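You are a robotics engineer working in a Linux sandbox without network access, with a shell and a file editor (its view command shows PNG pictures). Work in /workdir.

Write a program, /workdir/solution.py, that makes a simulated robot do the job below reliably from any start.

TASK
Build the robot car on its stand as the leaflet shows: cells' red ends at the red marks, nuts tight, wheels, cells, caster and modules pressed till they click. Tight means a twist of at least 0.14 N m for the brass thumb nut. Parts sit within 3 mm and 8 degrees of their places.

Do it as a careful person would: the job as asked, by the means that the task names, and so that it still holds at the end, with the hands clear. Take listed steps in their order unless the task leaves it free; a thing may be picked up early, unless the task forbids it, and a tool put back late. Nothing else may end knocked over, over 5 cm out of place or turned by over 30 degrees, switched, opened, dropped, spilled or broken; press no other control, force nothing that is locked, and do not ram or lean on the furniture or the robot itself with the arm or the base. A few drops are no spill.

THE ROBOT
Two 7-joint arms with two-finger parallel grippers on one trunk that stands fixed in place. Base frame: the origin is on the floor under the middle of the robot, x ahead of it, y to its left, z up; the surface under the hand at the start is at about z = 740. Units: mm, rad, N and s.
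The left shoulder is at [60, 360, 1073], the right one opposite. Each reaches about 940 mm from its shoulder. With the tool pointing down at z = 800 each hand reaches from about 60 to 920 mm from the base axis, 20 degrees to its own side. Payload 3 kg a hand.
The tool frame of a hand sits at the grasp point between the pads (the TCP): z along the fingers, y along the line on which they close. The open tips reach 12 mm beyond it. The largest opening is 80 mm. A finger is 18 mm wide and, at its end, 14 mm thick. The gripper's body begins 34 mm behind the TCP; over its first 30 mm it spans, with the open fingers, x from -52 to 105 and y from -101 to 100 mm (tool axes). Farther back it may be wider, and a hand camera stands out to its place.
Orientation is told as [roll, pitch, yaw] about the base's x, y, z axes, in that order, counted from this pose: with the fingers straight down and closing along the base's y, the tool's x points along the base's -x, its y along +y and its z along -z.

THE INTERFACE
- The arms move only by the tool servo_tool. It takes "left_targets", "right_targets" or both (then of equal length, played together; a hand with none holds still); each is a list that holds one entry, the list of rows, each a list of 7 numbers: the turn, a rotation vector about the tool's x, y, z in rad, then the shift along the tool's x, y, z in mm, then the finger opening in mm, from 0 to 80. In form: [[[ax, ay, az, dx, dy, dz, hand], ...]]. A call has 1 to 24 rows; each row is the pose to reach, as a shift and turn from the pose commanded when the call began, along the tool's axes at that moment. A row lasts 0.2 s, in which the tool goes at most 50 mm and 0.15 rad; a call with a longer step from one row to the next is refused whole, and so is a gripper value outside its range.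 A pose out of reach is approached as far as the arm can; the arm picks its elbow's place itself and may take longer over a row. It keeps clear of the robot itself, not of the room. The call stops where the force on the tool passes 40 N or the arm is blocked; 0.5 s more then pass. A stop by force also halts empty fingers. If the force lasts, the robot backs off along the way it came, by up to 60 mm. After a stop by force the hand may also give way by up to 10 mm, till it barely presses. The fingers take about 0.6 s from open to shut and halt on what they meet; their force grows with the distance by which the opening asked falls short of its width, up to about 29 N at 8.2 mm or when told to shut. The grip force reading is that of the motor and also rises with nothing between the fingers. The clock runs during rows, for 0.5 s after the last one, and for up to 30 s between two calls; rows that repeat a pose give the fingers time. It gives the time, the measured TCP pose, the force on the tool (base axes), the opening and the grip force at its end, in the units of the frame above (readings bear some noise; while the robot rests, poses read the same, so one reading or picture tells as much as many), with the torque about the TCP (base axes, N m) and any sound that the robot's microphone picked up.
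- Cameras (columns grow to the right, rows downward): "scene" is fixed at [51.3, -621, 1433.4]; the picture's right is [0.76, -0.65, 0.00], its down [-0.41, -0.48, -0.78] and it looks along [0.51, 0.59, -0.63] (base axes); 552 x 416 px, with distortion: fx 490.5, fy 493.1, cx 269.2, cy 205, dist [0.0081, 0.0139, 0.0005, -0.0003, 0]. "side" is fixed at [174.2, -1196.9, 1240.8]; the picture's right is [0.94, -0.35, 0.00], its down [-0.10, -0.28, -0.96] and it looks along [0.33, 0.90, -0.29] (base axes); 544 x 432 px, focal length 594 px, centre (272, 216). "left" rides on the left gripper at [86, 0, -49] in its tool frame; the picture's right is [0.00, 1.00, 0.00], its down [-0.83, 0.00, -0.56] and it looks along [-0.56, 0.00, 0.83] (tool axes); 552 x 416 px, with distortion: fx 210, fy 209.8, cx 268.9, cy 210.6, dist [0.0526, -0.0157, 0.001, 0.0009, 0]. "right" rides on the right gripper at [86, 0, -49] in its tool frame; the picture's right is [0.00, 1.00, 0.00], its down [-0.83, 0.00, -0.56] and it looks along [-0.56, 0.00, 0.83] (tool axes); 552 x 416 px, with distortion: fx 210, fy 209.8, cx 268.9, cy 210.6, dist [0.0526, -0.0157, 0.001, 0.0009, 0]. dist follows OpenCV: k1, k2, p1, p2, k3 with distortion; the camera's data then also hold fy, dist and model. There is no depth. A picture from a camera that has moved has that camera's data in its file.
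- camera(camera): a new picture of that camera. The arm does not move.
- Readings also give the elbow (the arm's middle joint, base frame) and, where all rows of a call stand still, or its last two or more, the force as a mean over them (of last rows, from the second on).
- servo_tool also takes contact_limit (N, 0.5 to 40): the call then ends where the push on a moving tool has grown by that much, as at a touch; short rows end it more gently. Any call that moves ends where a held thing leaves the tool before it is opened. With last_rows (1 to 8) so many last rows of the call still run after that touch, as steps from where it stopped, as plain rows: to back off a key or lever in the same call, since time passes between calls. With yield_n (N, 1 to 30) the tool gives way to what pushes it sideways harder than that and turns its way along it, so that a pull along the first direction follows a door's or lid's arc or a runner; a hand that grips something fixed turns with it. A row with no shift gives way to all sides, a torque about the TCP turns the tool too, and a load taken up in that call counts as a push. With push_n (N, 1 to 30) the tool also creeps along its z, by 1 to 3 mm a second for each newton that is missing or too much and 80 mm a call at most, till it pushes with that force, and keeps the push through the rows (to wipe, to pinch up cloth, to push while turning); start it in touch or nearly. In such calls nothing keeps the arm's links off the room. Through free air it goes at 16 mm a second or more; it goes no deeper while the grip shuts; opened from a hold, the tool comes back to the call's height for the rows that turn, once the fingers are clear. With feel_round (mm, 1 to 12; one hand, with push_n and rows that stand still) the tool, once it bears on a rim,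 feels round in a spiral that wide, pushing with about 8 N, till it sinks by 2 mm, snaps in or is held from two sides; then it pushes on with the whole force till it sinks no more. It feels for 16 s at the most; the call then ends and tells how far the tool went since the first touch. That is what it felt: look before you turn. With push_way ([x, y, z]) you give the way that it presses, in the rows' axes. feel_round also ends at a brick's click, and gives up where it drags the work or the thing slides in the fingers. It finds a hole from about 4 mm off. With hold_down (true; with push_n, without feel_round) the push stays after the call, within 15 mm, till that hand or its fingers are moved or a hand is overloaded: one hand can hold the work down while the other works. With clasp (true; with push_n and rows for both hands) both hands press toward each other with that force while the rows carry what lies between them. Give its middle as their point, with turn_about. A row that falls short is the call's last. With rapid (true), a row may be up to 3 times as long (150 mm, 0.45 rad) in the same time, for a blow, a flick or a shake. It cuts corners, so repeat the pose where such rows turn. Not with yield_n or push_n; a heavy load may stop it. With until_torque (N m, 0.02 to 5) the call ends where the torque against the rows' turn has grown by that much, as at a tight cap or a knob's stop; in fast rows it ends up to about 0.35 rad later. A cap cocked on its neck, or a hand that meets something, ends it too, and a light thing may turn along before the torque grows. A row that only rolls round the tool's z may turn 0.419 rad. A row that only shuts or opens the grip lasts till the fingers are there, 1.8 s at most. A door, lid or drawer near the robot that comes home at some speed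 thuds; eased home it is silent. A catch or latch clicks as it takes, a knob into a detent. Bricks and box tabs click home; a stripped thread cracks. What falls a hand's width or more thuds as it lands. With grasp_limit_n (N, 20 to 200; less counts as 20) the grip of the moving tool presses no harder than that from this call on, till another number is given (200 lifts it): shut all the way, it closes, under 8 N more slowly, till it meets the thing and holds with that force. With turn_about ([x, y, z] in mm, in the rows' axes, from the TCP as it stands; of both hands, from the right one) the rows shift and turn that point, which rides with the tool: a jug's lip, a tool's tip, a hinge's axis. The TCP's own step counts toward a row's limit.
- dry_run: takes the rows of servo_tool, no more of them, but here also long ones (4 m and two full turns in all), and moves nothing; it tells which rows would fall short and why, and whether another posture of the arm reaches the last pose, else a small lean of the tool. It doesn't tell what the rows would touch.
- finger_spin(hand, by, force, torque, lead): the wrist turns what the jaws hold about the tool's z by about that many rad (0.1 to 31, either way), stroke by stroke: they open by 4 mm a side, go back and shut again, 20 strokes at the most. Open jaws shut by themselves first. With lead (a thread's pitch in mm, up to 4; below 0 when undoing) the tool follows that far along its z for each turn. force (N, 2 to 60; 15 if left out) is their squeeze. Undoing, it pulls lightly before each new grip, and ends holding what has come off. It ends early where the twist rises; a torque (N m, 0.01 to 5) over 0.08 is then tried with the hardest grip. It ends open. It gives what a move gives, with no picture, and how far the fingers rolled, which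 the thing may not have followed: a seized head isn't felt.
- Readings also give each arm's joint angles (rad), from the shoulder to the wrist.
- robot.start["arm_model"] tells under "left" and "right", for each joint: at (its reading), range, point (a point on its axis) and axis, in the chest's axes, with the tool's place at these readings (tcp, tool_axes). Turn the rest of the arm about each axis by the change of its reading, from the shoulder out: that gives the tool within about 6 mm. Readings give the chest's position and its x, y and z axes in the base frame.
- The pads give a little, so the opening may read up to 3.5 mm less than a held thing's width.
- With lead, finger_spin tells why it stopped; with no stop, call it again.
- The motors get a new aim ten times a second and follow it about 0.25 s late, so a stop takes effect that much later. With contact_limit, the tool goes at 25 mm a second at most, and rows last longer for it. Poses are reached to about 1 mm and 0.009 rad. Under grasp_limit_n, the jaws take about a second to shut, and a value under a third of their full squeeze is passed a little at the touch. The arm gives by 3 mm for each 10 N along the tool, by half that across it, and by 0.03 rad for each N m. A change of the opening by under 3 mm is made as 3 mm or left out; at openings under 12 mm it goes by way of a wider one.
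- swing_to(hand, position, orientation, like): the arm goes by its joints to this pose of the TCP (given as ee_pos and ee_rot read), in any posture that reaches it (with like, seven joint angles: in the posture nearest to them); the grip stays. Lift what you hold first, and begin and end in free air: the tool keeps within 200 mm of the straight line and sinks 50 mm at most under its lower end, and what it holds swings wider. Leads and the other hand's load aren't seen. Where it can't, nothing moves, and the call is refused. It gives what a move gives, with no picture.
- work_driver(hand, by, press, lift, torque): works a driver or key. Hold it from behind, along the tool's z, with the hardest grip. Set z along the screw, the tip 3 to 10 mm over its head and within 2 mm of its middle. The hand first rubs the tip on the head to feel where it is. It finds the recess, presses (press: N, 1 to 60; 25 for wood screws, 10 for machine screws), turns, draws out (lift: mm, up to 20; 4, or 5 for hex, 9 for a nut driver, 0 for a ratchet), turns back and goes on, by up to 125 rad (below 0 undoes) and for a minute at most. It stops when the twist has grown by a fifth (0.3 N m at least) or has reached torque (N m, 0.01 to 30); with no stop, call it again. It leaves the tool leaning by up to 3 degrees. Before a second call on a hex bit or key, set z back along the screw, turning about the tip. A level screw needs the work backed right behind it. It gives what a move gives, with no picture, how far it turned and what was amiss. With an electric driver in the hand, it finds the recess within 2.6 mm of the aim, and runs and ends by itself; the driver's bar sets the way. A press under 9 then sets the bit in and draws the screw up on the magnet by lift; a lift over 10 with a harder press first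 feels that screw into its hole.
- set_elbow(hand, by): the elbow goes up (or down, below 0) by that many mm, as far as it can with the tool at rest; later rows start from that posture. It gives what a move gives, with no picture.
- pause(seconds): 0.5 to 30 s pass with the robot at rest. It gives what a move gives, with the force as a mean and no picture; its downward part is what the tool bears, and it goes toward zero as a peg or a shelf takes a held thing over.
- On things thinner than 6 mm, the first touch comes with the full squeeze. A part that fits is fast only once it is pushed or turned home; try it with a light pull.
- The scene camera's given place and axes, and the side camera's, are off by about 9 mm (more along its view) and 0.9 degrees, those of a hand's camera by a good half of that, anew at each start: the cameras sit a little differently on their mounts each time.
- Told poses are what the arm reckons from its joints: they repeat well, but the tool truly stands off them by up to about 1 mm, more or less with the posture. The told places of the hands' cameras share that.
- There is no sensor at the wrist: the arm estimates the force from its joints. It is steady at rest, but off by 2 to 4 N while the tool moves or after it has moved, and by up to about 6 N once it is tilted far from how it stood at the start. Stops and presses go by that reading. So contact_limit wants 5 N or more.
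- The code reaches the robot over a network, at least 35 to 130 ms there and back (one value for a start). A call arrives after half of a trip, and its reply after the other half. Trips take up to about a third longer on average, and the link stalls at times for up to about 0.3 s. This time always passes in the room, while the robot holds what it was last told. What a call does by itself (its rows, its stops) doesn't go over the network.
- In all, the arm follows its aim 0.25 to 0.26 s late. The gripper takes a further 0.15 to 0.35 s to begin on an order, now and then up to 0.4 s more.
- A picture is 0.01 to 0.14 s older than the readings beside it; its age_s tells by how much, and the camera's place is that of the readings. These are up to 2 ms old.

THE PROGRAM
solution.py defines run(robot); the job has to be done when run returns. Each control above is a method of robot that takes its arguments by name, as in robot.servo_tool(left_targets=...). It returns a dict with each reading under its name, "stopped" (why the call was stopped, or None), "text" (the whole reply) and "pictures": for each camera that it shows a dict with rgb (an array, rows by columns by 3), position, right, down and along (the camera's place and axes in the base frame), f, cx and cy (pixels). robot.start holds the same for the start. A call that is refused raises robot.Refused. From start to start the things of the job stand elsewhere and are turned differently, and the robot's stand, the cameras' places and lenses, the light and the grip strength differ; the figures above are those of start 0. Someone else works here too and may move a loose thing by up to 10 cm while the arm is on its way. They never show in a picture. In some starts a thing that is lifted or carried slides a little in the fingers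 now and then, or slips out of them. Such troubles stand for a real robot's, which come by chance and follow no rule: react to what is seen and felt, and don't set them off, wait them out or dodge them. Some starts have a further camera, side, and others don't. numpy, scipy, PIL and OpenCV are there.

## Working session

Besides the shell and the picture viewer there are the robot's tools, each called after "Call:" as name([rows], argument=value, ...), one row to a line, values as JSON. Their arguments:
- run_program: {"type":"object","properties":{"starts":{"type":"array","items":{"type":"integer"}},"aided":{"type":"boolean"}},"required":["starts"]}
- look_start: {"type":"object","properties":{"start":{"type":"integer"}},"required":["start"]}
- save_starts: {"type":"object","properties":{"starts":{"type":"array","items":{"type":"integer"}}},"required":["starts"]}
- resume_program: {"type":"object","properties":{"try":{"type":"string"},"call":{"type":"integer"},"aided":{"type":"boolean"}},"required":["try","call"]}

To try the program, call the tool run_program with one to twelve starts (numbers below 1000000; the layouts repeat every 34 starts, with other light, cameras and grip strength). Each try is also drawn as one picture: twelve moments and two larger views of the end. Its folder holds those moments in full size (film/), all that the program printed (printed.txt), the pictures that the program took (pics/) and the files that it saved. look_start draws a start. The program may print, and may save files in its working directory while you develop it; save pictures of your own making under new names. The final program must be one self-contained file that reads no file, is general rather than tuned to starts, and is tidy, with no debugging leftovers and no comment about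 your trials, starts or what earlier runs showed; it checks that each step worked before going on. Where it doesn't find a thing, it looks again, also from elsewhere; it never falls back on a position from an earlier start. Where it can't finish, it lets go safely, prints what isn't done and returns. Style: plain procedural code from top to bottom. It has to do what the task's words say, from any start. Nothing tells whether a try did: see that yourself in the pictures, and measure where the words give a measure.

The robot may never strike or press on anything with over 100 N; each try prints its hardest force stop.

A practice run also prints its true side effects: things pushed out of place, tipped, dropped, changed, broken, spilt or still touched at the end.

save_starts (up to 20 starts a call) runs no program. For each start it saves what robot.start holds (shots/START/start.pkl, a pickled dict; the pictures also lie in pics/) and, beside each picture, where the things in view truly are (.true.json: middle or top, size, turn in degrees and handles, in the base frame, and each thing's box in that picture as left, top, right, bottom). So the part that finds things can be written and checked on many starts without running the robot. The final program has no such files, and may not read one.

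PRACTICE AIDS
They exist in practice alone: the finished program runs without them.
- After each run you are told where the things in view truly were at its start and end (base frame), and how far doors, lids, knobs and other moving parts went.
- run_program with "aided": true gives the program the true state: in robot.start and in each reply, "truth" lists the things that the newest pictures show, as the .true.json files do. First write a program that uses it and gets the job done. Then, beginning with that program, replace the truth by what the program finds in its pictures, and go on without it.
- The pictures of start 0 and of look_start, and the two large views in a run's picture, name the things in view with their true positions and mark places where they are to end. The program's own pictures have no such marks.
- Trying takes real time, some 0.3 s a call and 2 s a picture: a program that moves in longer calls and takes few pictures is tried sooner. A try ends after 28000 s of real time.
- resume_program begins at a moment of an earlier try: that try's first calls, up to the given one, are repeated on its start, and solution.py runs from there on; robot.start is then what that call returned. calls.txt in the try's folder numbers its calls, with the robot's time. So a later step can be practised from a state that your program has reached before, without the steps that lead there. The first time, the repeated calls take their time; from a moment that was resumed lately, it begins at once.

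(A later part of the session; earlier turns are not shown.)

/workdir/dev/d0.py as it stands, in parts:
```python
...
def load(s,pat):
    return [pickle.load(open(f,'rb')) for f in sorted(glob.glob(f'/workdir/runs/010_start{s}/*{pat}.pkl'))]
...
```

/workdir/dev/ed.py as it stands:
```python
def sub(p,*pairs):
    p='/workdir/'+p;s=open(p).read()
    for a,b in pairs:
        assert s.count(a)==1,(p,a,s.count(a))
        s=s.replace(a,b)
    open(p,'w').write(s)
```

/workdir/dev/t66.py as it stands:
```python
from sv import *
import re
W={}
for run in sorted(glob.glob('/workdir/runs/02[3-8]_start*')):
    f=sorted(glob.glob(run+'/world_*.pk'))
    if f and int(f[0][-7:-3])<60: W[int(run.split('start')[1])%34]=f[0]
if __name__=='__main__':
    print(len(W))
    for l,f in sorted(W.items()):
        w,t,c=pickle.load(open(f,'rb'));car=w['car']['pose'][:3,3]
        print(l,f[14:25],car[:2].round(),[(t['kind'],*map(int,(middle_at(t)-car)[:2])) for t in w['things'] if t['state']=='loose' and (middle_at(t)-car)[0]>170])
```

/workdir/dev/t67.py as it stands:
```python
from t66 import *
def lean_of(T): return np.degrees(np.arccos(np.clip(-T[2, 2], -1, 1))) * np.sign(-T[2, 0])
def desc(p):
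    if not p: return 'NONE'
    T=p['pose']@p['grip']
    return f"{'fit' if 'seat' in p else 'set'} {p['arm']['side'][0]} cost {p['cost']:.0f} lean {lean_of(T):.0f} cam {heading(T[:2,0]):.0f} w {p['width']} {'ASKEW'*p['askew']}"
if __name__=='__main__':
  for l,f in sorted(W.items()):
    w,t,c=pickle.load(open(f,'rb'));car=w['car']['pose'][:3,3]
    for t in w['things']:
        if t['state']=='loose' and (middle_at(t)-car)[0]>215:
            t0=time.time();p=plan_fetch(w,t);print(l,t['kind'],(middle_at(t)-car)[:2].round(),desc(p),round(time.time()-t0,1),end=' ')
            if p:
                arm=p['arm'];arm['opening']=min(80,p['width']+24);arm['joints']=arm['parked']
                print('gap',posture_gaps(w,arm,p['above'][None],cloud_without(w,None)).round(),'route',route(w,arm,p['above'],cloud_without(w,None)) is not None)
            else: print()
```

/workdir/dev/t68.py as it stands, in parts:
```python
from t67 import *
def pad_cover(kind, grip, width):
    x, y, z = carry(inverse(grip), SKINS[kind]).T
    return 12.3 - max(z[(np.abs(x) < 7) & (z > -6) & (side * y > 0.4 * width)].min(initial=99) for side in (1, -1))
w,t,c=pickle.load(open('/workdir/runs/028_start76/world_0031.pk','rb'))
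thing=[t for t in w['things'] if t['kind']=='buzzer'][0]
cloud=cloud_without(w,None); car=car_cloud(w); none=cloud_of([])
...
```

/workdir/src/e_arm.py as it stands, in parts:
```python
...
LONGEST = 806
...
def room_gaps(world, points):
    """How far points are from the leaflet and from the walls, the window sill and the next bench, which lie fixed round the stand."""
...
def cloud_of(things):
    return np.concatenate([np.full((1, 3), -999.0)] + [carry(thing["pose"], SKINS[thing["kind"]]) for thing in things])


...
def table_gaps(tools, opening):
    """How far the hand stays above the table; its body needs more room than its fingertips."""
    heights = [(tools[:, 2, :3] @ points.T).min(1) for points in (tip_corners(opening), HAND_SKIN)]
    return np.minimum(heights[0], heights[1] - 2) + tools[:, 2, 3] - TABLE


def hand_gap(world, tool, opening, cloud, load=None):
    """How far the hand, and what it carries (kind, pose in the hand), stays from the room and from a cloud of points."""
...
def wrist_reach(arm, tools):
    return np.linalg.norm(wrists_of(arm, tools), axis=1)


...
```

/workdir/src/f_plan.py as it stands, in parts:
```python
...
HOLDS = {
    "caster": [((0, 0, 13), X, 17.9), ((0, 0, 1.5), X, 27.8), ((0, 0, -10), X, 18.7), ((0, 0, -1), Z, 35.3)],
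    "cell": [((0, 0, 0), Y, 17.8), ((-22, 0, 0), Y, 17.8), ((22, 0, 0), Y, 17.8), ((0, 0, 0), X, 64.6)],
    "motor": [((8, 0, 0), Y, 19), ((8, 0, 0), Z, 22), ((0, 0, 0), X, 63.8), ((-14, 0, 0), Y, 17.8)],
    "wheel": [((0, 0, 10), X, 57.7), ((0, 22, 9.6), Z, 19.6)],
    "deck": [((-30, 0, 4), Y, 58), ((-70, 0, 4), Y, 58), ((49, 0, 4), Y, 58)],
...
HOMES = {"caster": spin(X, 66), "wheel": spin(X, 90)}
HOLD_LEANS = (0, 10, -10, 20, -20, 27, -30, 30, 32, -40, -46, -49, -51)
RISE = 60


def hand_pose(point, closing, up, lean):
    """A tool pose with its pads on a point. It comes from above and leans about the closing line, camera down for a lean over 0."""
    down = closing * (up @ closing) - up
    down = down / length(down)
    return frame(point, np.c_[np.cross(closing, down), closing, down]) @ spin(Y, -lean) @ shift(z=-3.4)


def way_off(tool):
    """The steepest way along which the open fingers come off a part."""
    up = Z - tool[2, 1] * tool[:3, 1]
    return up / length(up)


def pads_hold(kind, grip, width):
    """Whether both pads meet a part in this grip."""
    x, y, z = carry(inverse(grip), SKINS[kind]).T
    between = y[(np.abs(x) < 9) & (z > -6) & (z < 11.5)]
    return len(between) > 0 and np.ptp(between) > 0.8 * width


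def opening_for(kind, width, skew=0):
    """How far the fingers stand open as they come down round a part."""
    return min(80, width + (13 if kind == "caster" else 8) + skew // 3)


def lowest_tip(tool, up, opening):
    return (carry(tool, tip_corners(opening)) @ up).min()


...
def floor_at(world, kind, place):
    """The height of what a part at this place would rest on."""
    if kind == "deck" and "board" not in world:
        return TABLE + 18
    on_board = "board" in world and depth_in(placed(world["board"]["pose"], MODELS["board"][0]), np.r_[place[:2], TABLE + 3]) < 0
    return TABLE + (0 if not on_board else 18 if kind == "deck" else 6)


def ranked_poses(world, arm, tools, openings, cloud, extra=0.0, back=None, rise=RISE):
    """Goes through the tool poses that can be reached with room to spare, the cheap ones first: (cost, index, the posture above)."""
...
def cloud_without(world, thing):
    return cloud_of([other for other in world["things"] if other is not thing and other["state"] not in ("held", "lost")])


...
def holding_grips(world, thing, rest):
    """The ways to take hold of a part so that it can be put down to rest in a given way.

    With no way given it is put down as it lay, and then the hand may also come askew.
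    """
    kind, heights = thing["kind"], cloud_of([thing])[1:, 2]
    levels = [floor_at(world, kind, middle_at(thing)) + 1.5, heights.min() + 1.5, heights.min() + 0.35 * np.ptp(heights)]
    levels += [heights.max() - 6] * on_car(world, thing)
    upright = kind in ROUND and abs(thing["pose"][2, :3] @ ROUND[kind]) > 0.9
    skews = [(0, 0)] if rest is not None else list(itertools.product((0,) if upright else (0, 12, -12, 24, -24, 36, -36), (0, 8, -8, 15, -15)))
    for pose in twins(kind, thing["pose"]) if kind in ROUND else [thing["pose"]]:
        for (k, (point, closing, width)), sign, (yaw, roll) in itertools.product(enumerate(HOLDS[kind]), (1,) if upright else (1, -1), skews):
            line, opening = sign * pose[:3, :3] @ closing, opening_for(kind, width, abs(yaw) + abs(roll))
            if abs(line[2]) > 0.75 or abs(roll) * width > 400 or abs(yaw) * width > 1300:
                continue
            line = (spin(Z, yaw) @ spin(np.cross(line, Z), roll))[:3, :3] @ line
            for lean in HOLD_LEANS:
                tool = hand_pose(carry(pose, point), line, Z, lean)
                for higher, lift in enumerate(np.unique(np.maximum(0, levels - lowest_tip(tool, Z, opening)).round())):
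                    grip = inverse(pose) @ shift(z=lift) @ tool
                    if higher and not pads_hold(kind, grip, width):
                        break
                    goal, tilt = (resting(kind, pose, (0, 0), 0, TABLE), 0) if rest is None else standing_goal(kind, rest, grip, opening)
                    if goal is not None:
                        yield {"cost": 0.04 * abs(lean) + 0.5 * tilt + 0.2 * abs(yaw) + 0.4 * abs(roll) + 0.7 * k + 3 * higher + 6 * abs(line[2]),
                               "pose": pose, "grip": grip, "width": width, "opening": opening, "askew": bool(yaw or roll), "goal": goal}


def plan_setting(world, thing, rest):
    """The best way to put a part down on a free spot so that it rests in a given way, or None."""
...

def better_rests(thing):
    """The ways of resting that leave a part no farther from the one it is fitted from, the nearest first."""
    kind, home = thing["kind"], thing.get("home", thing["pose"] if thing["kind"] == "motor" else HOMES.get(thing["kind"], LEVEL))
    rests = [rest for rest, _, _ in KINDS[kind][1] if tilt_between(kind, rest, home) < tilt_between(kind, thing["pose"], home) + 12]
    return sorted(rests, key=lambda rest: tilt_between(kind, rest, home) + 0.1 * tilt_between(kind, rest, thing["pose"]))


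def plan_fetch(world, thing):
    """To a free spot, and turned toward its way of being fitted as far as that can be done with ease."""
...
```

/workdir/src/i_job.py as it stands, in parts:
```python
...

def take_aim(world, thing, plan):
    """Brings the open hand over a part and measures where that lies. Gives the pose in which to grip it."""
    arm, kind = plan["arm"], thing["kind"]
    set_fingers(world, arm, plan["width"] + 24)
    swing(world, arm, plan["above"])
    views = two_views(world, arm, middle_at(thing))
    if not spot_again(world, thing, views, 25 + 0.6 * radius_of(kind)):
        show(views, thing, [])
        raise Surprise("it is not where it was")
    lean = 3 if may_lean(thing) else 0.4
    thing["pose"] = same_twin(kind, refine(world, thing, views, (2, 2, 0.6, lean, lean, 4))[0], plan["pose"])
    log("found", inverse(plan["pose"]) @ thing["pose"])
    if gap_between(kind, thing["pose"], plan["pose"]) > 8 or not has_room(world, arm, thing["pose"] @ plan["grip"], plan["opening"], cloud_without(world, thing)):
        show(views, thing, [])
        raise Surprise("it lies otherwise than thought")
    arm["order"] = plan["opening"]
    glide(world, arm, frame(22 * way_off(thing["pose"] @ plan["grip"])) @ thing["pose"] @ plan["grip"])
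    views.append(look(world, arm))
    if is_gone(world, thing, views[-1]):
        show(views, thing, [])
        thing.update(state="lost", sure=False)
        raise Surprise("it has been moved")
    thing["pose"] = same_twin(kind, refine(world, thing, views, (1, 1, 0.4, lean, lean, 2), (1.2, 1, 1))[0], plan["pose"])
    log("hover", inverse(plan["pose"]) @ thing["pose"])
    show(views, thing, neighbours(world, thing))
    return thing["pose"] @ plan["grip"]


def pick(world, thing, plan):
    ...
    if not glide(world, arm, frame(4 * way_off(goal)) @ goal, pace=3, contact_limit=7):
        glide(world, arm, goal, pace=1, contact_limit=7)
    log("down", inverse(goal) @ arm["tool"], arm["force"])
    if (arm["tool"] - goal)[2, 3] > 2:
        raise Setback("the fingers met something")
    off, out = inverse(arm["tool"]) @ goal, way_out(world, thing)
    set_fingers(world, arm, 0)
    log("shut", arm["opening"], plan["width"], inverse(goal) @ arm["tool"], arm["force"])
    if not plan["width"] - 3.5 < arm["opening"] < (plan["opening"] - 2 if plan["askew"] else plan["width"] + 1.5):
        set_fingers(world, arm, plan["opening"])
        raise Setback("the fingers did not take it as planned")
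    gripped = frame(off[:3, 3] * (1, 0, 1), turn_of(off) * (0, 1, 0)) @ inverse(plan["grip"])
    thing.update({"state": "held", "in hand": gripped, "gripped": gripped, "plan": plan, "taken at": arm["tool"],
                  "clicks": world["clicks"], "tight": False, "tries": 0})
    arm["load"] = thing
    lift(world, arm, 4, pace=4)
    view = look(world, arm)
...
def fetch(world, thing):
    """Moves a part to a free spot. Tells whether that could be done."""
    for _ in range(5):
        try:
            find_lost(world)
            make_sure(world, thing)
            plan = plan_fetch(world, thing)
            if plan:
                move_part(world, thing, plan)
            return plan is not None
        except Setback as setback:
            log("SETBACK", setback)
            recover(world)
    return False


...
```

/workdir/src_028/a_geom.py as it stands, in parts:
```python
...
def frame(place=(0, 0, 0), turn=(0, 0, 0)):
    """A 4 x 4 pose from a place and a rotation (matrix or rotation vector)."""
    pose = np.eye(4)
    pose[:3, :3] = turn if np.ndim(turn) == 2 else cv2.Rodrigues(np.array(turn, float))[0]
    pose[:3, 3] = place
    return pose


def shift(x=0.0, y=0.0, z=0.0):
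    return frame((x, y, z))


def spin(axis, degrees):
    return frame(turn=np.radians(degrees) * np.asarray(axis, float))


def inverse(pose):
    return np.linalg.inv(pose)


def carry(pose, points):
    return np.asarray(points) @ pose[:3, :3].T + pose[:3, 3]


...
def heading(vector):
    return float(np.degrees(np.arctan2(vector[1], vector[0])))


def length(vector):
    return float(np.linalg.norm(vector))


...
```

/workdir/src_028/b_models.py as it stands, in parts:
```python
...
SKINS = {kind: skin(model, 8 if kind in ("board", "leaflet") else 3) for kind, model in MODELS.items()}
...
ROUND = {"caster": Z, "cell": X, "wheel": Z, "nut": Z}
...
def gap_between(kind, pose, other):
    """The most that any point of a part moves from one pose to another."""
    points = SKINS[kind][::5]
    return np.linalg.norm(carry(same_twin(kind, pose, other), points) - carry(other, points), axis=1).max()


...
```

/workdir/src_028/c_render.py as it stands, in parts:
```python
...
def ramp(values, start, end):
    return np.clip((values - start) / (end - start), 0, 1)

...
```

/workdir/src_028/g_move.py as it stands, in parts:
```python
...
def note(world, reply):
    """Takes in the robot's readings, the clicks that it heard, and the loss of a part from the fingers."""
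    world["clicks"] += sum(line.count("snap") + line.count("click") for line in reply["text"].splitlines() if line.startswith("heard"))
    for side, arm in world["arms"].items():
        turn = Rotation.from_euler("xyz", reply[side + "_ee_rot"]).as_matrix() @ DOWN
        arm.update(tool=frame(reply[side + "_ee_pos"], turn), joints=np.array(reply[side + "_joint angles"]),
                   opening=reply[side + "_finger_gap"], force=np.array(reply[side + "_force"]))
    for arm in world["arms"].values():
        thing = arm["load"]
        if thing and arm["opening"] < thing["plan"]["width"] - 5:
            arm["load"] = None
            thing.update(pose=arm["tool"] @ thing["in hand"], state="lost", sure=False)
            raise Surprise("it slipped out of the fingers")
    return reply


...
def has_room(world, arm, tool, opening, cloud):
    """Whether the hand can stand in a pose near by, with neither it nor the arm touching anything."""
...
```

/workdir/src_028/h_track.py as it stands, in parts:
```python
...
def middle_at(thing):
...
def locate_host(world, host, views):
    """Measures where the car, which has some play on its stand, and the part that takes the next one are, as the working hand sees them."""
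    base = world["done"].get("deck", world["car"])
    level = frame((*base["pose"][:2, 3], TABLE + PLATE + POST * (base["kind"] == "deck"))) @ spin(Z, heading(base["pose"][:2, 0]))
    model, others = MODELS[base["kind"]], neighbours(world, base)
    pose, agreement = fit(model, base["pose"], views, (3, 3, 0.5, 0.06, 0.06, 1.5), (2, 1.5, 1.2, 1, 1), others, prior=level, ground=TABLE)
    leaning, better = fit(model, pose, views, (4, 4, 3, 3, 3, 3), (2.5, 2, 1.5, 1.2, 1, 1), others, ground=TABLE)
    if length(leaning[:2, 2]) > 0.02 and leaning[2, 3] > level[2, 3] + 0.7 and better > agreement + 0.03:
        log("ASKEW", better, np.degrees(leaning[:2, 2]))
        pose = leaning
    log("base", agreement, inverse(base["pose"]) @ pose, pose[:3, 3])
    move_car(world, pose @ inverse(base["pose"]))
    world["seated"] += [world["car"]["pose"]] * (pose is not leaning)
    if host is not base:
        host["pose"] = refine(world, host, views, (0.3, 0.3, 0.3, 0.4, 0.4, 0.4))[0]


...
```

```bash
cd /workdir/dev; export OMP_NUM_THREADS=1 OPENBLAS_NUM_THREADS=1
cat > t69.py <<'E'
from t67 import *
if sys.argv[1]!='src':
    for f in sorted(glob.glob(f'/workdir/{sys.argv[1]}/*.py')): exec(compile(open(f).read(),f,'exec'))
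    def log(*a): pass
R={}
for l,f in sorted(W.items()):
    w,t,c=pickle.load(open(f,'rb'));car=w['car']['pose'][:3,3]
    for i,t in enumerate(w['things']):
        if t['state']=='loose':
            t0=time.time();p=plan_fetch(w,t);R[l,i,t['kind']]=(desc(p),round(time.time()-t0,1),p and round((p['pose']@p['grip'])[2,3]),(middle_at(t)-car)[:2].round())
pickle.dump(R,open(f'reg_{sys.argv[1]}.pkl','wb'))
E
python - <<'E'
from ed import sub
sub('src/f_plan.py',
('HOLD_LEANS = (0, 10, -10, 20, -20, 27,','HOLD_LEANS = (0, 10, -10, 16, -16, 20, -20, 27,'),
('''def pads_hold(kind, grip, width):
    """Whether both pads meet a part in this grip."""
    x, y, z = carry(inverse(grip), SKINS[kind]).T
    between = y[(np.abs(x) < 9) & (z > -6) & (z < 11.5)]
    return len(between) > 0 and np.ptp(between) > 0.8 * width
''','''def pad_cover(kind, grip, width):
    """How far both pads reach down over a part in this grip."""
    x, y, z = carry(inverse(grip), SKINS[kind]).T
    return 12.3 - max(z[(np.abs(x) < 8) & (z > -6) & (side * y > 0.37 * width)].min(initial=99) for side in (1, -1))
'''),
('heights.min() + 1.5, heights.min() + 0.35 * np.ptp(heights)]','heights.min() + 1.5, *(heights.min() + np.ptp(heights) * np.array([0.35, 0.5]))]'),
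('''                    if higher and not pads_hold(kind, grip, width):
                        break
''','''                    cover = pad_cover(kind, grip, width) if higher or roll else np.inf
                    if cover < 2:
                        break
'''),
('''                        yield {"cost": 0.04 * abs(lean) + 0.5 * tilt + 0.2 * abs(yaw) + 0.4 * abs(roll) + 0.7 * k + 3 * higher + 6 * abs(line[2]),
                               "pose": pose, "grip": grip, "width": width, "opening": opening, "askew": bool(yaw or roll), "goal": goal}
''','''                        cost = 0.04 * abs(lean) + 0.5 * tilt + 0.2 * abs(yaw) + 0.4 * abs(roll) + 0.7 * k + 6 * abs(line[2])
                        yield {"cost": cost + 2 * higher + 10 * ramp(cover, 6.5, 2), "pose": pose, "grip": grip, "width": width,
                               "opening": opening, "askew": bool(yaw or roll), "goal": goal}
'''))
E
python t69.py src & python t69.py src_028; wait
cat > t70.py <<'E'
import pickle,re
a,b=(pickle.load(open(f'reg_{s}.pkl','rb')) for s in('src_028','src'))
n=0
for k in a:
    c=lambda d: 99 if d=='NONE' else int(d.split()[3])
    if abs(c(a[k][0])-c(b[k][0]))>2 or c(b[k][0])>14 or 'ASKEW' in a[k][0]+b[k][0]: print(k,a[k][3],a[k][:3],'->',b[k][:3])
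    n+=a[k][0]!=b[k][0]
print(n,len(a),sum(v[1] for v in a.values()),sum(v[1] for v in b.values()))
E
python t70.py
```

```text
(5, 6, 'driver') [116. -14.] ('set r cost 7 lean 0 cam 143 w 21.7 ', 0.2, 763) -> ('set r cost 4 lean 10 cam 143 w 21.7 ', 0.3, 766)
(6, 15, 'radio') [ 254. -290.] ('set r cost 18 lean -49 cam 36 w 18 ASKEW', 0.4, 754) -> ('set r cost 18 lean -49 cam 36 w 18 ASKEW', 0.4, 755)
(6, 18, 'buzzer') [ 200. -297.] ('set r cost 9 lean -30 cam 69 w 19 ASKEW', 0.6, 755) -> ('set r cost 9 lean -30 cam 69 w 19 ASKEW', 0.7, 756)
(8, 15, 'radio') [ 195. -322.] ('set r cost 13 lean 33 cam -129 w 18 ASKEW', 0.6, 760) -> ('set r cost 13 lean -46 cam 46 w 18 ASKEW', 0.5, 755)
(8, 18, 'buzzer') [113.   7.] ('set r cost 25 lean 25 cam -165 w 19 ASKEW', 2.0, 766) -> ('set r cost 31 lean -20 cam 44 w 19 ASKEW', 2.1, 761)
(10, 18, 'buzzer') [100. -80.] ('set r cost 5 lean -0 cam -167 w 19 ASKEW', 1.9, 754) -> ('set r cost 5 lean -0 cam -167 w 19 ASKEW', 1.8, 754)
(11, 18, 'buzzer') [116.  39.] ('set r cost 6 lean 10 cam 160 w 19 ASKEW', 1.6, 754) -> ('set r cost 6 lean 10 cam 160 w 19 ASKEW', 1.4, 755)
(18, 14, 'lamp') [94. 19.] ('set l cost 19 lean 18 cam -160 w 17.3 ASKEW', 2.6, 763) -> ('NONE', 2.3, None)
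(19, 5, 'controller') [102.  21.] ('set l cost 10 lean 10 cam 170 w 52.6 ASKEW', 0.6, 754) -> ('set l cost 10 lean 10 cam 170 w 52.6 ASKEW', 0.9, 755)
(19, 15, 'radio') [ 197. -275.] ('set r cost 15 lean -41 cam -1 w 18 ASKEW', 0.5, 759) -> ('set r cost 15 lean -40 cam 5 w 18 ASKEW', 0.5, 755)
(23, 1, 'deck') [  7. 174.] ('set r cost 17 lean 20 cam -175 w 58 ', 0.8, 773) -> ('set r cost 17 lean 30 cam -175 w 58 ', 1.0, 774)
(27, 19, 'caster') [ 91. 371.] ('set l cost 10 lean -0 cam -123 w 18.7 ', 0.5, 758) -> ('set l cost 6 lean 0 cam -123 w 27.8 ', 0.5, 763)
(30, 14, 'lamp') [ 139. -248.] ('set r cost 10 lean -40 cam 0 w 20.9 ASKEW', 0.5, 755) -> ('set r cost 9 lean -40 cam 0 w 20.9 ASKEW', 0.7, 756)
(30, 19, 'caster') [-94. 263.] ('set l cost 10 lean -0 cam -116 w 17.9 ASKEW', 6.8, 767) -> ('set l cost 10 lean 26 cam -176 w 35.3 ASKEW', 9.3, 772)
(32, 1, 'deck') [ -8. 202.] ('NONE', 0.5, None) -> ('NONE', 0.6, None)
109 538 161.8 234.4
```

```bash
cd /workdir/dev; export OMP_NUM_THREADS=1 OPENBLAS_NUM_THREADS=1
head -50 ../runs/026_start52/log.txt | grep -v "find\|show" | head -24
cat > t71.py <<'E'
from t67 import *
for l,i in ((18,14),(8,18)):
    w,t,c=pickle.load(open(W[l],'rb'));thing=w['things'][i];kind=thing['kind'];print(thing['pose'][:3], w['leaflet'][0,3]-w['car']['pose'][0,3])
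    cloud=cloud_without(w,None);out=[]
    for side,arm in w['arms'].items():
      for k,(pt,cl,wd) in enumerate(HOLDS[kind]):
        line0=thing['pose'][:3,:3]@cl
        if abs(line0[2])>.7: continue
        for sg,yaw,roll,lean,lev in itertools.product((1,-1),range(-48,49,12),(0,8,-8,15,-15),(0,10,-10,13,-13,16,-16,18,-18,20,-20,23,-23,27,-30,30),(1.5,4.2,6)):
            line=(spin(Z, yaw) @ spin(np.cross(sg*line0, Z), roll))[:3, :3] @ (sg*line0)
            tool=hand_pose(carry(thing['pose'],pt),line,Z,lean); op=opening_for(kind,wd,abs(yaw)+abs(roll))
            tool=shift(z=max(0,740+lev-lowest_tip(tool,Z,op)))@tool
            r=wrist_reach(arm,tool[None])[0]
            if r<806:
                g=hand_gap(w,tool,op,cloud)
                if g>1: out.append((side,k,sg,yaw,roll,lean,lev,round(r),round(g,1),round(pad_cover(kind,inverse(thing['pose'])@tool,wd),1)))
    print(len(out))
    for o in sorted(out,key=lambda o:-min(o[-1],7)-min(o[-2],3))[:14]: print(*o)
E
python t71.py
```

```text
31 stock 1 lost: []
31 === prepare t=38 cpu=24 real=131
37 closely (3.8 0.0 0.0 0.0 0.5 0.0 0.0 0.0)
37 PLAN set left ASKEW lean 14>14 w 17.3 cost 18 (815.9 -10.6 745.9) (463.8 55.1 746.0)
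46 found [0.1 -0.2 -0.0 | -0.7 1.1 1.7]
48 there -0.04 0.00
48 hover [0.1 -0.2 -0.0 | -0.6 1.1 1.7]
50 down [-0.3 0.3 -12.5 | -0.2 0.0 -0.1] (-1.0 0.6 -1.6)
50 SETBACK the fingers met something
58 closely (1.2 0.0 0.0 0.0 0.0 0.0 0.0 0.0)
58 PLAN set left ASKEW lean 18>18 w 20.9 cost 23 (815.7 -11.0 745.5) (464.1 55.0 746.0)
65 found [-0.0 -0.1 0.1 | 0.1 0.7 -0.3]
67 there 0.59 0.57
67 hover [-0.0 -0.2 0.1 | 0.1 0.2 -0.3]
69 down [-0.0 -0.0 0.2 | -0.4 0.2 -0.1] (-0.6 2.6 -0.7)
70 shut 0.00 20.90 [-0.1 0.0 0.1 | -0.4 0.2 -0.1] (-0.6 2.6 -0.6)
71 SETBACK the fingers did not take it as planned
79 closely (1.2 0.0 0.0 0.0 0.0 0.0 0.0 0.0)
79 PLAN set right ASKEW lean 25>25 w 17.3 cost 17 (815.0 -22.9 746.2) (470.1 48.8 746.0)
90 found [0.2 0.0 0.7 | 0.1 -2.0 -0.9]
[[  0.8   -0.     0.6  815.79]
 [ -0.6    0.     0.8   -9.91]
 [ -0.    -1.     0.   745.95]] 156.45376256736938
278
right 2 1 48 0 13 4.2 803 2.2 5.8
left 0 -1 -36 -8 10 1.5 802 5.3 4.7
left 0 -1 -48 -8 10 1.5 802 5.9 4.1
left 0 -1 -36 -8 13 1.5 795 2.6 4.5
left 2 1 24 -8 13 1.5 798 4.0 4.1
right 2 1 48 0 13 6 803 3.6 4.1
left 2 1 48 -8 13 1.5 795 3.7 4.0
left 2 1 24 0 13 6 804 1.9 5.0
left 2 1 48 -8 10 1.5 804 7.0 3.9
left 2 1 36 -8 10 1.5 805 7.1 3.7
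left 2 -1 24 0 -13 6 804 1.4 5.0
right 2 1 36 8 10 1.5 803 4.5 3.2
left 0 1 -48 8 -10 1.5 802 2.0 4.1
left 0 -1 -24 -8 10 1.5 804 2.2 3.9
[[  0.99  -0.     0.14 838.44]
 [  0.14  -0.    -0.99  -3.28]
 [  0.     1.    -0.   746.9 ]] 158.06979899340502
166
right 2 -1 -24 8 13 1.5 806 3.4 6.6
right 2 -1 24 0 16 6 803 1.7 6.9
left 2 -1 -36 0 20 4.2 800 2.1 6.4
right 2 1 36 0 -18 6 800 1.7 6.8
right 2 -1 -12 8 13 1.5 805 1.3 7.1
right 2 -1 12 8 16 1.5 802 1.1 6.9
left 2 -1 -36 0 20 6 800 3.6 4.7
right 2 -1 -12 8 13 4.2 805 3.9 4.4
right 2 -1 12 8 16 4.2 801 4.3 4.4
right 2 -1 -24 8 13 4.2 806 6.0 4.0
left 0 1 48 0 20 6 803 1.4 5.0
right 2 -1 -24 8 16 4.2 798 1.9 4.1
left 2 -1 -36 -8 20 1.5 802 3.7 2.9
right 2 -1 -12 8 13 6 805 4.3 2.7
```

```bash
cd /workdir/dev; head -75 ../runs/026_start52/log.txt | grep -v "find\|show" | sed -n 18,44p; grep -c . ../runs/026_start52/log.txt; for r in ../runs/02[678]_start*; do n=$(grep -c "did not take\|met something" $r/log.txt); [ $n -gt 0 ] && echo $r $n; done
```

```text
79 closely (1.2 0.0 0.0 0.0 0.0 0.0 0.0 0.0)
79 PLAN set right ASKEW lean 25>25 w 17.3 cost 17 (815.0 -22.9 746.2) (470.1 48.8 746.0)
90 found [0.2 0.0 0.7 | 0.1 -2.0 -0.9]
92 there 0.40 0.49
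92 hover [0.2 -0.2 0.6 | 0.1 -1.7 -0.9]
94 down [-0.1 0.2 -0.0 | 0.2 0.2 0.2] (0.5 0.3 1.0)
95 shut 10.80 17.30 [-0.4 0.1 -0.9 | 0.2 0.2 0.2] (2.9 -0.7 4.3)
96 SETBACK the fingers did not take it as planned
107 closely (4.3 0.0 0.0 0.0 0.1 0.0 0.0 0.0)
107 PLAN set left ASKEW lean 17>17 w 17.3 cost 18 (811.8 -18.1 746.0) (466.9 53.3 746.2)
114 found [0.1 0.0 0.1 | 0.7 -0.2 -0.7]
116 there 0.12 0.00
116 hover [0.1 -0.0 0.1 | 0.8 -0.2 -0.7]
118 down [1.2 -0.2 -0.1 | 0.2 -0.3 0.4] (-1.7 2.6 -0.4)
119 shut 0.00 17.30 [-1.1 -1.4 -2.6 | 0.7 -0.0 0.2] (-1.2 2.1 3.1)
120 SETBACK the fingers did not take it as planned
128 closely (2.6 0.0 0.0 0.0 0.1 0.0 0.0 0.0)
128 PLAN set right ASKEW lean 13>13 w 17.3 cost 12 (804.3 -21.6 745.8) (469.7 49.7 746.0)
139 found [-1.2 -0.1 0.5 | 0.2 -1.0 -0.4]
141 there -0.04 0.00
815
../runs/026_start52 4
../runs/026_start54 2
../runs/028_start61 1
../runs/028_start74 2
../runs/028_start76 5
../runs/028_start77 1
```

```bash
cd /workdir/dev; grep "^50 \|^49 " ../runs/026_start52/texts.txt | cut -c1-700; sed -n 76,110p ../runs/026_start52/log.txt | grep -v "find\|show" | head -14; grep -B4 "did not take\|met something" ../runs/026_start54/log.txt ../runs/028_start74/log.txt ../runs/028_start77/log.txt -h | grep -v "show\|there"
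```

```text
49 servo_tool real=0.7 pics=[] {} "t: 101.9\nleft_ee_pos: [820.4, 5.0, 776.1]\nleft_ee_rot: [-0.15, -0.143, 0.337]\nleft_force: [-0.5, 1.2, -2.8]\nleft_moment: [-0.04, 0.35, -0.06]\nleft_finger_gap: 40.9\nleft_gripper_force: 0.1\nleft_joint angles: [0.433, 1.463, 0.005, 0.485, 0.003, 0.986, 0.757]\nleft_elbow: [352.9, 224.1, 1025.0]\nright_ee_pos: [330.2, -329.6, 1080.0]\nright_ee_rot: [0.0, 0.002, 0.0]\nright_force: [1.0, -1.1, -0.5]\nright_moment: [0.13, 0.2, 0.14]\nright_finger_gap: 80.1\nright_gripper_force: 0.0\nright_joint angles: [0.065, -0.941, 0.04, 2.822, 0.035, 1.262, 0.077]\nright_elbow: [-147.1, -370.0, 1325.8]\nleft joints allow a turn about the tool's z of: [4.363, -1.222]\nch
50 servo_tool real=0.9 pics=[] {'contact_limit': 7} "t: 102.9\nleft_ee_pos: [819.9, 4.4, 772.7]\nleft_ee_rot: [-0.15, -0.145, 0.337]\nleft_force: [-1.0, 0.6, -1.6]\nleft_moment: [0.09, 0.15, -0.06]\nleft_finger_gap: 40.9\nleft_gripper_force: 0.0\nleft_joint angles: [0.435, 1.485, 0.003, 0.454, 0.005, 0.995, 0.759]\nleft_elbow: [352.0, 223.9, 1018.1]\nleft hand out of reach, approached as far as the arm can: row 2 (row 2: the arm is stretched; short by 5.0 mm and 0.0 rad)\nright_ee_pos: [330.2, -329.6, 1080.0]\nright_ee_rot: [0.0, 0.002, 0.0]\nright_force: [1.0, -1.2, -0.5]\nright_moment: [0.14, 0.19, 0.14]\nright_finger_gap: 80.1\nright_gripper_force: 0.1\nright_joint angles: [0.065, -0.941,
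141 hover [-1.2 -0.1 0.5 | 0.1 -0.9 -0.4]
143 down [-0.1 0.1 -0.1 | 0.0 -0.1 0.2] (-1.7 -1.9 2.3)
144 shut 16.10 17.30 [-0.1 0.1 -0.2 | 0.1 -0.1 0.2] (-0.6 -2.2 1.4)
146 first 0.23 [2.5 -0.2 1.2 | -0.4 2.1 0.4]
152 set (-0.0 0.1 0.4) (-0.2 -0.2 0.6)
156 laid [469.7 49.7 746.0 | -63.8 -77.2 77.2]
156 rests [470.6 48.1 745.9 | -64.8 -75.9 75.9] loose True
156 === caster t=285 cpu=61 real=405
156 PLAN set left  lean 10>-10 w 18.7 cost 11 (789.7 272.8 755.2) (474.2 195.5 752.7)
166 found [2.6 4.2 -3.8 | 4.6 -1.9 -0.0]
168 there 0.75 1.00
168 hover [2.7 4.6 -3.7 | 4.1 -2.2 -0.0]
170 down [-0.2 -0.2 -0.1 | 0.1 -0.3 0.1] (-1.5 2.1 0.2)
171 shut 17.40 18.70 [-0.2 -0.2 -0.1 | 0.1 -0.3 0.1] (-1.5 2.1 0.1)
1192 hover [-0.0 -0.3 -0.4 | -1.4 -6.7 -4.1]
1194 down [-0.3 -0.4 0.1 | 0.1 -0.1 0.1] (4.0 1.3 2.1)
1195 shut 40.70 44.90 [-0.2 -0.3 0.0 | 0.1 -0.1 0.1] (4.1 1.2 2.0)
1196 SETBACK the fingers did not take it as planned
--
1213 hover [-0.2 0.3 -0.2 | -0.1 -2.8 -2.3]
1215 down [-0.2 -0.2 -0.2 | -0.0 0.2 -0.3] (2.6 -1.3 -0.1)
1216 shut 40.70 44.90 [-0.2 -0.1 -0.2 | -0.0 0.2 -0.3] (2.6 -1.3 -0.1)
1217 SETBACK the fingers did not take it as planned
--
154 hover [0.0 0.1 0.4 | 0.0 -2.0 0.1]
157 down [-0.2 0.2 0.0 | -0.0 -0.1 0.1] (-1.5 1.7 0.9)
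158 shut 0.00 17.80 [1.3 1.2 -6.0 | -0.2 -0.0 0.1] (-2.4 1.4 11.5)
159 SETBACK the fingers did not take it as planned
--
176 hover [0.4 -0.2 1.4 | -0.0 -1.0 -0.6]
179 down [0.4 -0.1 -0.7 | 0.2 0.2 -0.1] (-0.1 0.8 0.5)
180 shut 0.00 17.80 [-1.9 -0.6 -5.4 | 0.1 -0.4 -0.1] (-0.4 2.0 7.0)
181 SETBACK the fingers did not take it as planned
--
778 hover [-0.0 0.0 0.4 | -1.5 -0.2 0.5]
781 down [0.1 0.1 -0.3 | -0.4 -0.4 0.0] (-0.5 -1.9 0.0)
782 shut 22.30 32.80 [-0.6 0.5 -1.3 | -0.3 -0.5 -0.1] (-1.0 -1.4 1.6)
783 SETBACK the fingers did not take it as planned
```

```bash
cd /workdir/dev; export OMP_NUM_THREADS=1 OPENBLAS_NUM_THREADS=1
python - <<'E'
from ed import sub
sub('src/f_plan.py',
('HOLD_LEANS = (0, 10, -10, 16, -16, 20, -20, 27,','HOLD_LEANS = (0, 10, -10, 13, -13, 16, -16, 20, -20, 27,'),
('''    skews = [(0, 0)] if rest is not None else list(itertools.product((0,) if upright else (0, 12, -12, 24, -24, 36, -36), (0, 8, -8, 15, -15)))
''','''    yaws = range(-48, 49, 12) if kind not in ROUND else (0,) if upright else range(-36, 37, 12)
    skews = [(0, 0)] if rest is not None else list(itertools.product(yaws, (0, 8, -8, 15, -15)))
'''),
('np.array([0.35, 0.5])','np.array([0.33, 0.46])'),
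('''def lowest_tip(''','''def narrowest(kind, plan):
    """The least width that a part may have between the fingers. One that is taken askew may turn there."""
    return min(width for _, _, width in HOLDS[kind]) if plan["askew"] else plan["width"]


def lowest_tip('''))
sub('src/g_move.py',('''arm["opening"] < thing["plan"]["width"] - 5:''','''arm["opening"] < narrowest(thing["kind"], thing["plan"]) - 5:'''))
sub('src/i_job.py',
('''def take_aim(''','''def grip_on(thing, plan):
    """The tool's pose for a planned grip on a part as it is now seen. A grip askew has no room to spare, and keeps its planned turn."""
    tool = thing["pose"] @ plan["grip"]
    return frame(tool[:3, 3], (plan["pose"] @ plan["grip"])[:3, :3]) if plan["askew"] else tool


def take_aim('''),
('''    if gap_between(kind, thing["pose"], plan["pose"]) > 8 or not has_room(world, arm, thing["pose"] @ plan["grip"], plan["opening"], cloud_without(world, thing)):''',
'''    tool = grip_on(thing, plan)
    if gap_between(kind, thing["pose"], plan["pose"]) > 8 or not has_room(world, arm, tool, plan["opening"], cloud_without(world, thing)):'''),
('''frame(22 * way_off(thing["pose"] @ plan["grip"])) @ thing["pose"] @ plan["grip"])''','''frame(22 * way_off(tool)) @ tool)'''),
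('''    return thing["pose"] @ plan["grip"]
''','''    return grip_on(thing, plan)
'''),
('''    if not plan["width"] - 3.5 < arm["opening"] <''','''    if not narrowest(thing["kind"], plan) - 3.5 < arm["opening"] <'''),
('''    """Moves a part to a free spot. Tells whether that could be done."""
    for _ in range(5):''','''    """Moves a part to a free spot. Tells whether that could be done."""
    for _ in range(8):'''))
sub('src/h_track.py',('length(leaning[:2, 2]) > 0.02 and','length(leaning[:2, 2]) > 0.025 and'))
E
cat > t72.py <<'E'
from t67 import *
for l,i in ((18,14),(8,18),(30,19)):
    w,t,c=pickle.load(open(W[l],'rb'));thing=w['things'][i];kind=thing['kind']
    for n in range(4 if l!=30 else 1):
        t0=time.time();p=plan_fetch(w,thing)
        if not p: print('none');break
        T=p['pose']@p['grip']
        print(l,desc(p),'roll',round(np.degrees(T[2,1])),'cover',round(pad_cover(kind,p['grip'],p['width']),1),'gap',round(hand_gap(w,T,p['opening'],cloud_without(w,None)),1),round(time.time()-t0,1));w['shunned']+= [T]*3
E
python t72.py
```

```text
18 set l cost 24 lean 15 cam -161 w 17.3 ASKEW roll -8 cover 4.9 gap 2.3 3.2
18 set l cost 28 lean 15 cam -167 w 20.9 ASKEW roll -8 cover 3.9 gap 3.7 3.3
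18 set l cost 29 lean -15 cam 7 w 17.3 ASKEW roll 8 cover 3.9 gap 1.9 3.3
18 set l cost 30 lean 15 cam -179 w 20.9 ASKEW roll -8 cover 3.4 gap 2.3 3.3
8 set r cost 32 lean 22 cam -176 w 19 ASKEW roll 15 cover 2.0 gap 1.1 2.9
8 set r cost 50 lean 22 cam -176 w 19 ASKEW roll 15 cover 2.0 gap 1.1 3.0
8 set r cost 68 lean 22 cam -176 w 19 ASKEW roll 15 cover 2.0 gap 1.1 3.1
8 set r cost 86 lean 22 cam -176 w 19 ASKEW roll 15 cover 2.0 gap 1.1 2.9
30 set l cost 10 lean 26 cam -176 w 35.3 ASKEW roll -16 cover 7.1 gap 3.7 11.3
```

```bash
cd /workdir/dev; export OMP_NUM_THREADS=1 OPENBLAS_NUM_THREADS=1
python - <<'E'
from ed import sub
sub('src/f_plan.py',
('''def better_rests(''','''def sweeping_tools(world, thing, way):
    """Poses of the rolled hand in which its lower fingertip stands just behind a part that is to be pushed along a way."""
    middle, points = middle_at(thing), cloud_of([thing])
    behind = middle + way * (((points[1:] - middle) @ way).min() - 14)
    for yaw, roll, lean in itertools.product(range(0, 360, 15), (14, -14), (0, 10, 20, 27, -20, -40)):
        tool = hand_pose(np.zeros(3), (spin(Z, yaw) @ spin(X, roll))[:3, 1], Z, lean)
        tip = carry(tool, (0, -np.sign(roll) * (SWEEP_OPENING / 2 + 7), 9))
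        tool = shift(*(behind - tip)[:2], floor_at(world, thing["kind"], middle) + 2 - lowest_tip(tool, Z, SWEEP_OPENING)) @ tool
        if hand_gap(world, tool, SWEEP_OPENING, points) > 2:
            yield tool, 0.04 * abs(lean) + 4 * abs(np.sin(np.radians(2 * (yaw - heading(way)))))


def plan_sweep(world, thing):
    """The best way to push a part that can hardly be gripped to where it can be, or None. Its cost is mostly that of the grip to come."""
    best, without = {"cost": np.inf}, cloud_without(world, thing)
    others, points = cKDTree(without), cloud_of([thing])[1::3]
    for turn, far in itertools.product((90, 135, 180, 225, 270), (45, 80)):
        way = spin(Z, turn)[:3, 0]
        passed = np.concatenate([points + way * gone for gone in range(15, far + 1, 10)])
        options = list(sweeping_tools(world, thing, way)) if min(others.query(passed)[0].min(), room_gaps(world, passed).min()) > 4 else []
        for arm in world["arms"].values():
            kept = [(tool, cost) for tool, cost in options if wrist_reach(arm, np.array([tool, frame(far * way) @ tool])).max() < LONGEST - 15]
            ranked = ranked_poses(world, arm, [tool for tool, _ in kept], SWEEP_OPENING, without, np.array([cost for _, cost in kept]))
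            take, k, above = next((option for option in ranked if all(hand_gap(world, frame(gone * way) @ kept[option[1]][0], SWEEP_OPENING, without) > 1
                                                                      for gone in np.linspace(far, 10, 6))), (np.inf, None, None))
            if take < np.inf:
                moved = dict(thing, pose=frame((far - 8) * way) @ thing["pose"])
                then = plan_setting(dict(world, things=[moved if other is thing else other for other in world["things"]]), moved, None)
                cost = 0.3 * take + far / 20 + (then["cost"] if then else 40)
                print('   ',turn,far,arm['side'],round(take),then and round(then['cost']))  # DEV
                if cost < best["cost"]:
                    best = {"cost": cost, "arm": arm, "above": above, "pose": thing["pose"], "grip": inverse(thing["pose"]) @ kept[k][0], "askew": True,
                            "width": SWEEP_OPENING, "opening": SWEEP_OPENING, "sweep": far * way, "goal": moved["pose"]}
    return best if "arm" in best else None


def better_rests('''),
('RISE = 60\n','RISE, SWEEP_OPENING = 60, 70\n'))
E
cat > t73.py <<'E'
from t67 import *
for l,i in ((18,14),(8,18)):
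    w,t,c=pickle.load(open(W[l],'rb'));thing=w['things'][i];kind=thing['kind']
    t0=time.time();p=plan_sweep(w,thing)
    if not p: print('none');continue
    T=p['pose']@p['grip']
    print(l,desc(p),'roll',round(np.degrees(T[2,1])),p['sweep'],T[:3,3],'gap',round(hand_gap(w,T,p['opening'],cloud_without(w,None)),1),round(time.time()-t0,1))
E
python t73.py
```

```text
none
none
```

```bash
cd /workdir/dev; export OMP_NUM_THREADS=1 OPENBLAS_NUM_THREADS=1
cat > t74.py <<'E'
from t67 import *
for l,i in ((18,14),(8,18)):
    w,t,c=pickle.load(open(W[l],'rb'));thing=w['things'][i];kind=thing['kind'];without=cloud_without(w,thing);others, points = cKDTree(without), cloud_of([thing])[1::3]
    for turn in (90,270):
        way=spin(Z,turn)[:3,0];far=45
        passed = np.concatenate([points + way * gone for gone in range(15, far + 1, 10)])
        O=list(sweeping_tools(w,thing,way));print(l,turn,len(O),others.query(passed)[0].min(), room_gaps(w, passed).min())
        for arm in w['arms'].values():
            R=[]
            for tool,c in O:
                r=wrist_reach(arm, np.array([tool, frame(far * way) @ tool]))
                if r.max()<800: R.append((round(heading(tool[:2,0])),round(lean_of(tool)),round(np.degrees(tool[2,1])),r.round(),table_gaps(tool[None],70).round(1),np.round([hand_gap(w,frame(g*way)@tool,70,without) for g in (0,15,30,45)],1)))
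            for r in sorted(R,key=lambda r:-r[-1].min())[:4]: print('  ',arm['side'],*r)
E
python t74.py
```

```text
18 90 158 16.811179715557888 41.63398531632737
   left -175 24 -14 [791. 770.] [2.] [-6.1 -6.6 -2.3 -0.3]
   left -10 -24 14 [786. 767.] [2.] [-4.1 -6.3 -7.  -8.2]
   left 170 24 -14 [786. 767.] [2.] [-4.1 -5.5 -7.  -8.2]
   left 5 -24 14 [791. 770.] [2.] [-6.1 -4.2 -8.8 -8.2]
   right 10 -24 -14 [762. 781.] [2.] [-6.1 -4.2 -2.7 -1.3]
   right -170 24 14 [762. 781.] [2.] [-5.7 -4.2 -6.4 -5.5]
   right -175 24 -14 [774. 795.] [2.] [-6.1 -6.6 -2.3 -0.3]
   right 5 -24 14 [774. 795.] [2.] [-6.1 -4.2 -8.8 -8.2]
18 270 152 16.644199782207647 42.54102063628699
   left -175 24 -14 [768. 788.] [2.] [-0.1 -1.5 -5.6 -6.9]
   left -10 -24 14 [764. 783.] [2.] [-7.9 -7.6 -6.2 -4.7]
   left 170 24 -14 [764. 783.] [2.] [-7.9 -7.6 -6.2 -4.7]
   left 5 -24 14 [768. 788.] [2.] [-6.6 -8.5 -5.6 -5.3]
   right 10 -24 -14 [784. 765.] [2.] [-0.7 -2.1 -3.6 -5.1]
   right -175 24 -14 [798. 776.] [2.] [-0.1 -1.5 -5.6 -6.9]
   right -170 24 14 [784. 765.] [2.] [-6.1 -7.3 -4.3 -5. ]
   right -155 24 14 [785. 767.] [2.] [-4.5 -2.2 -3.  -7.7]
8 90 78 36.485394123348584 31.782952364722973
   left -173 30 -14 [794. 773.] [2.] [-2.8 -2.8 -7.6 -8.4]
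   left 157 30 -14 [786. 767.] [2.] [-7.2 -8.9 -4.  -5.9]
   left 172 30 -14 [786. 766.] [2.] [-7.9 -8.4 -6.9 -9.1]
   left 158 30 14 [789. 769.] [2.] [-2.5 -2.4 -5.4 -9.3]
   right -155 24 14 [780. 797.] [2.] [ 3.1  0.8 -0.5 -0.2]
   right 175 24 14 [780. 799.] [2.] [ 1.5 -0.6  3.8  4.1]
   right -170 24 14 [777. 795.] [2.] [-0.9 -0.6  1.6 -0.8]
   right -160 24 -14 [780. 799.] [2.] [ 1.8  5.   5.  -1.1]
8 270 72 36.33164006937443 33.596746712897016
   left 173 30 14 [777. 799.] [2.] [-1.6 -2.7 -2.9 -7.6]
   left 157 30 -14 [766. 784.] [2.] [-6.7 -3.  -7.6 -6.4]
   left -173 30 -14 [771. 792.] [2.] [-8.5 -7.2 -5.  -2.7]
   left 172 30 -14 [765. 785.] [2.] [-8.1 -6.6 -9.1 -7.3]
   right -170 24 14 [797. 778.] [2.] [-0.8  1.5 -0.8  0.8]
   right -155 24 14 [798. 781.] [2.] [-1.3  1.5 -0.   3. ]
   right -158 30 -14 [778. 758.] [2.] [-7.5 -2.3 -1.9 -5.9]
   right 173 30 14 [782. 762.] [2.] [-1.6 -2.7 -2.9 -7.6]
```

```bash
cd /workdir/dev; export OMP_NUM_THREADS=1 OPENBLAS_NUM_THREADS=1
cat > t75.py <<'E'
from t67 import *
l,i=((18,14),(8,18))[int(sys.argv[1])]
w,t,c=pickle.load(open(W[l],'rb'));thing=w['things'][i];kind=thing['kind'];without=cloud_without(w,thing);middle, points = middle_at(thing), cloud_of([thing])
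R=[]
for turn in (90,270):
    way=spin(Z,turn)[:3,0];far=45
    behind = middle + way * (((points[1:] - middle) @ way).min() - 13)
    for yaw,roll,lean,op,lev in itertools.product((-30,-15,0,15,30,150,165,180,195,210),(0,10,-10,17,-17,24,-24),(0,5,10,15,20,25),(0,80),(3,6)):
        tool = hand_pose(np.zeros(3), (spin(Z, yaw) @ spin(X, roll))[:3, 1], Z, lean*(1 if abs(yaw)<90 else -1))
        tip = carry(tool, (0, -np.sign(roll) * (op / 2 + 7), 9))
        tool = shift(*(behind - tip)[:2], 740+lev - lowest_tip(tool, Z, op)) @ tool
        if table_gaps(tool[None],op)[0]<1: continue
        r=min(wrist_reach(arm, np.array([tool, frame(far * way) @ tool])).max() for arm in w['arms'].values())
        if r>797 or hand_gap(w,tool,op,points)<1: continue
        g=[]
        for s in (0,15,30,45):
            g.append(hand_gap(w,frame(s*way)@tool,op,without))
            if g[-1]<1: break
        else: R.append((turn,yaw,roll,lean,op,lev,round(r),np.round(g,1)))
print(l,len(R))
for r in sorted(R,key=lambda r:-r[-1].min())[:16]: print(*r)
E
python t75.py 0 > o0.txt & python t75.py 1 >o1.txt; wait; cat o0.txt o1.txt
```

```text
18 15
270 15 24 15 80 6 794 [6.2 6.5 5.7 4.9]
90 -15 -24 15 80 6 796 [5.4 4.6 6.  5.3]
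90 15 24 15 80 6 793 [4.6 5.4 6.3 5.3]
270 -15 -24 15 80 6 794 [5.6 6.6 4.5 5.2]
270 0 -24 15 80 6 788 [5.3 9.3 6.5 3.8]
270 15 24 15 80 3 795 [4.1 5.3 4.5 3.6]
90 -15 -24 15 80 3 796 [4.2 3.4 3.8 4.1]
90 15 24 15 80 3 793 [3.4 4.2 5.  3.2]
270 -15 -24 15 80 3 795 [3.5 4.4 3.1 3.9]
90 0 -24 15 80 6 790 [3.  5.7 8.5 8.5]
270 0 -24 15 80 3 788 [3.4 8.  5.3 2.6]
90 15 17 15 80 6 797 [2.4 4.  4.9 4. ]
90 -15 -24 15 0 6 793 [2.4 1.2 3.1 4. ]
270 -15 -24 15 0 6 791 [2.2 3.6 1.7 1.2]
270 -15 -17 15 0 6 793 [1.9 1.1 1.1 1.5]
8 20
90 0 24 20 80 6 786 [6.1 6.2 8.9 7. ]
270 0 -24 20 80 6 796 [7.2 7.1 6.  8.6]
270 0 24 20 80 6 786 [7.  8.7 5.8 7.6]
270 15 24 20 80 6 791 [5.  7.9 6.6 5.2]
90 15 24 20 80 6 790 [4.8 7.3 7.2 5.5]
90 0 24 20 80 3 786 [4.9 4.6 6.6 5.9]
270 0 -24 20 80 3 797 [5.6 5.9 4.4 7.4]
270 0 24 20 80 3 787 [5.8 7.3 4.2 6.4]
90 0 17 20 80 6 796 [6.3 3.7 8.5 8.5]
270 15 17 20 80 6 795 [3.6 6.  4.  5.4]
90 15 17 20 80 6 794 [4.1 4.1 6.5 3.5]
270 0 17 20 80 6 797 [8.2 9.9 3.4 6. ]
270 15 24 20 80 3 791 [3.2 6.7 5.  3.6]
90 15 24 20 80 3 791 [3.1 5.6 5.8 3.6]
270 -30 -24 25 80 6 793 [6.8 6.1 2.7 2.7]
90 -30 -24 25 80 6 794 [3.8 2.  5.8 6.8]
```

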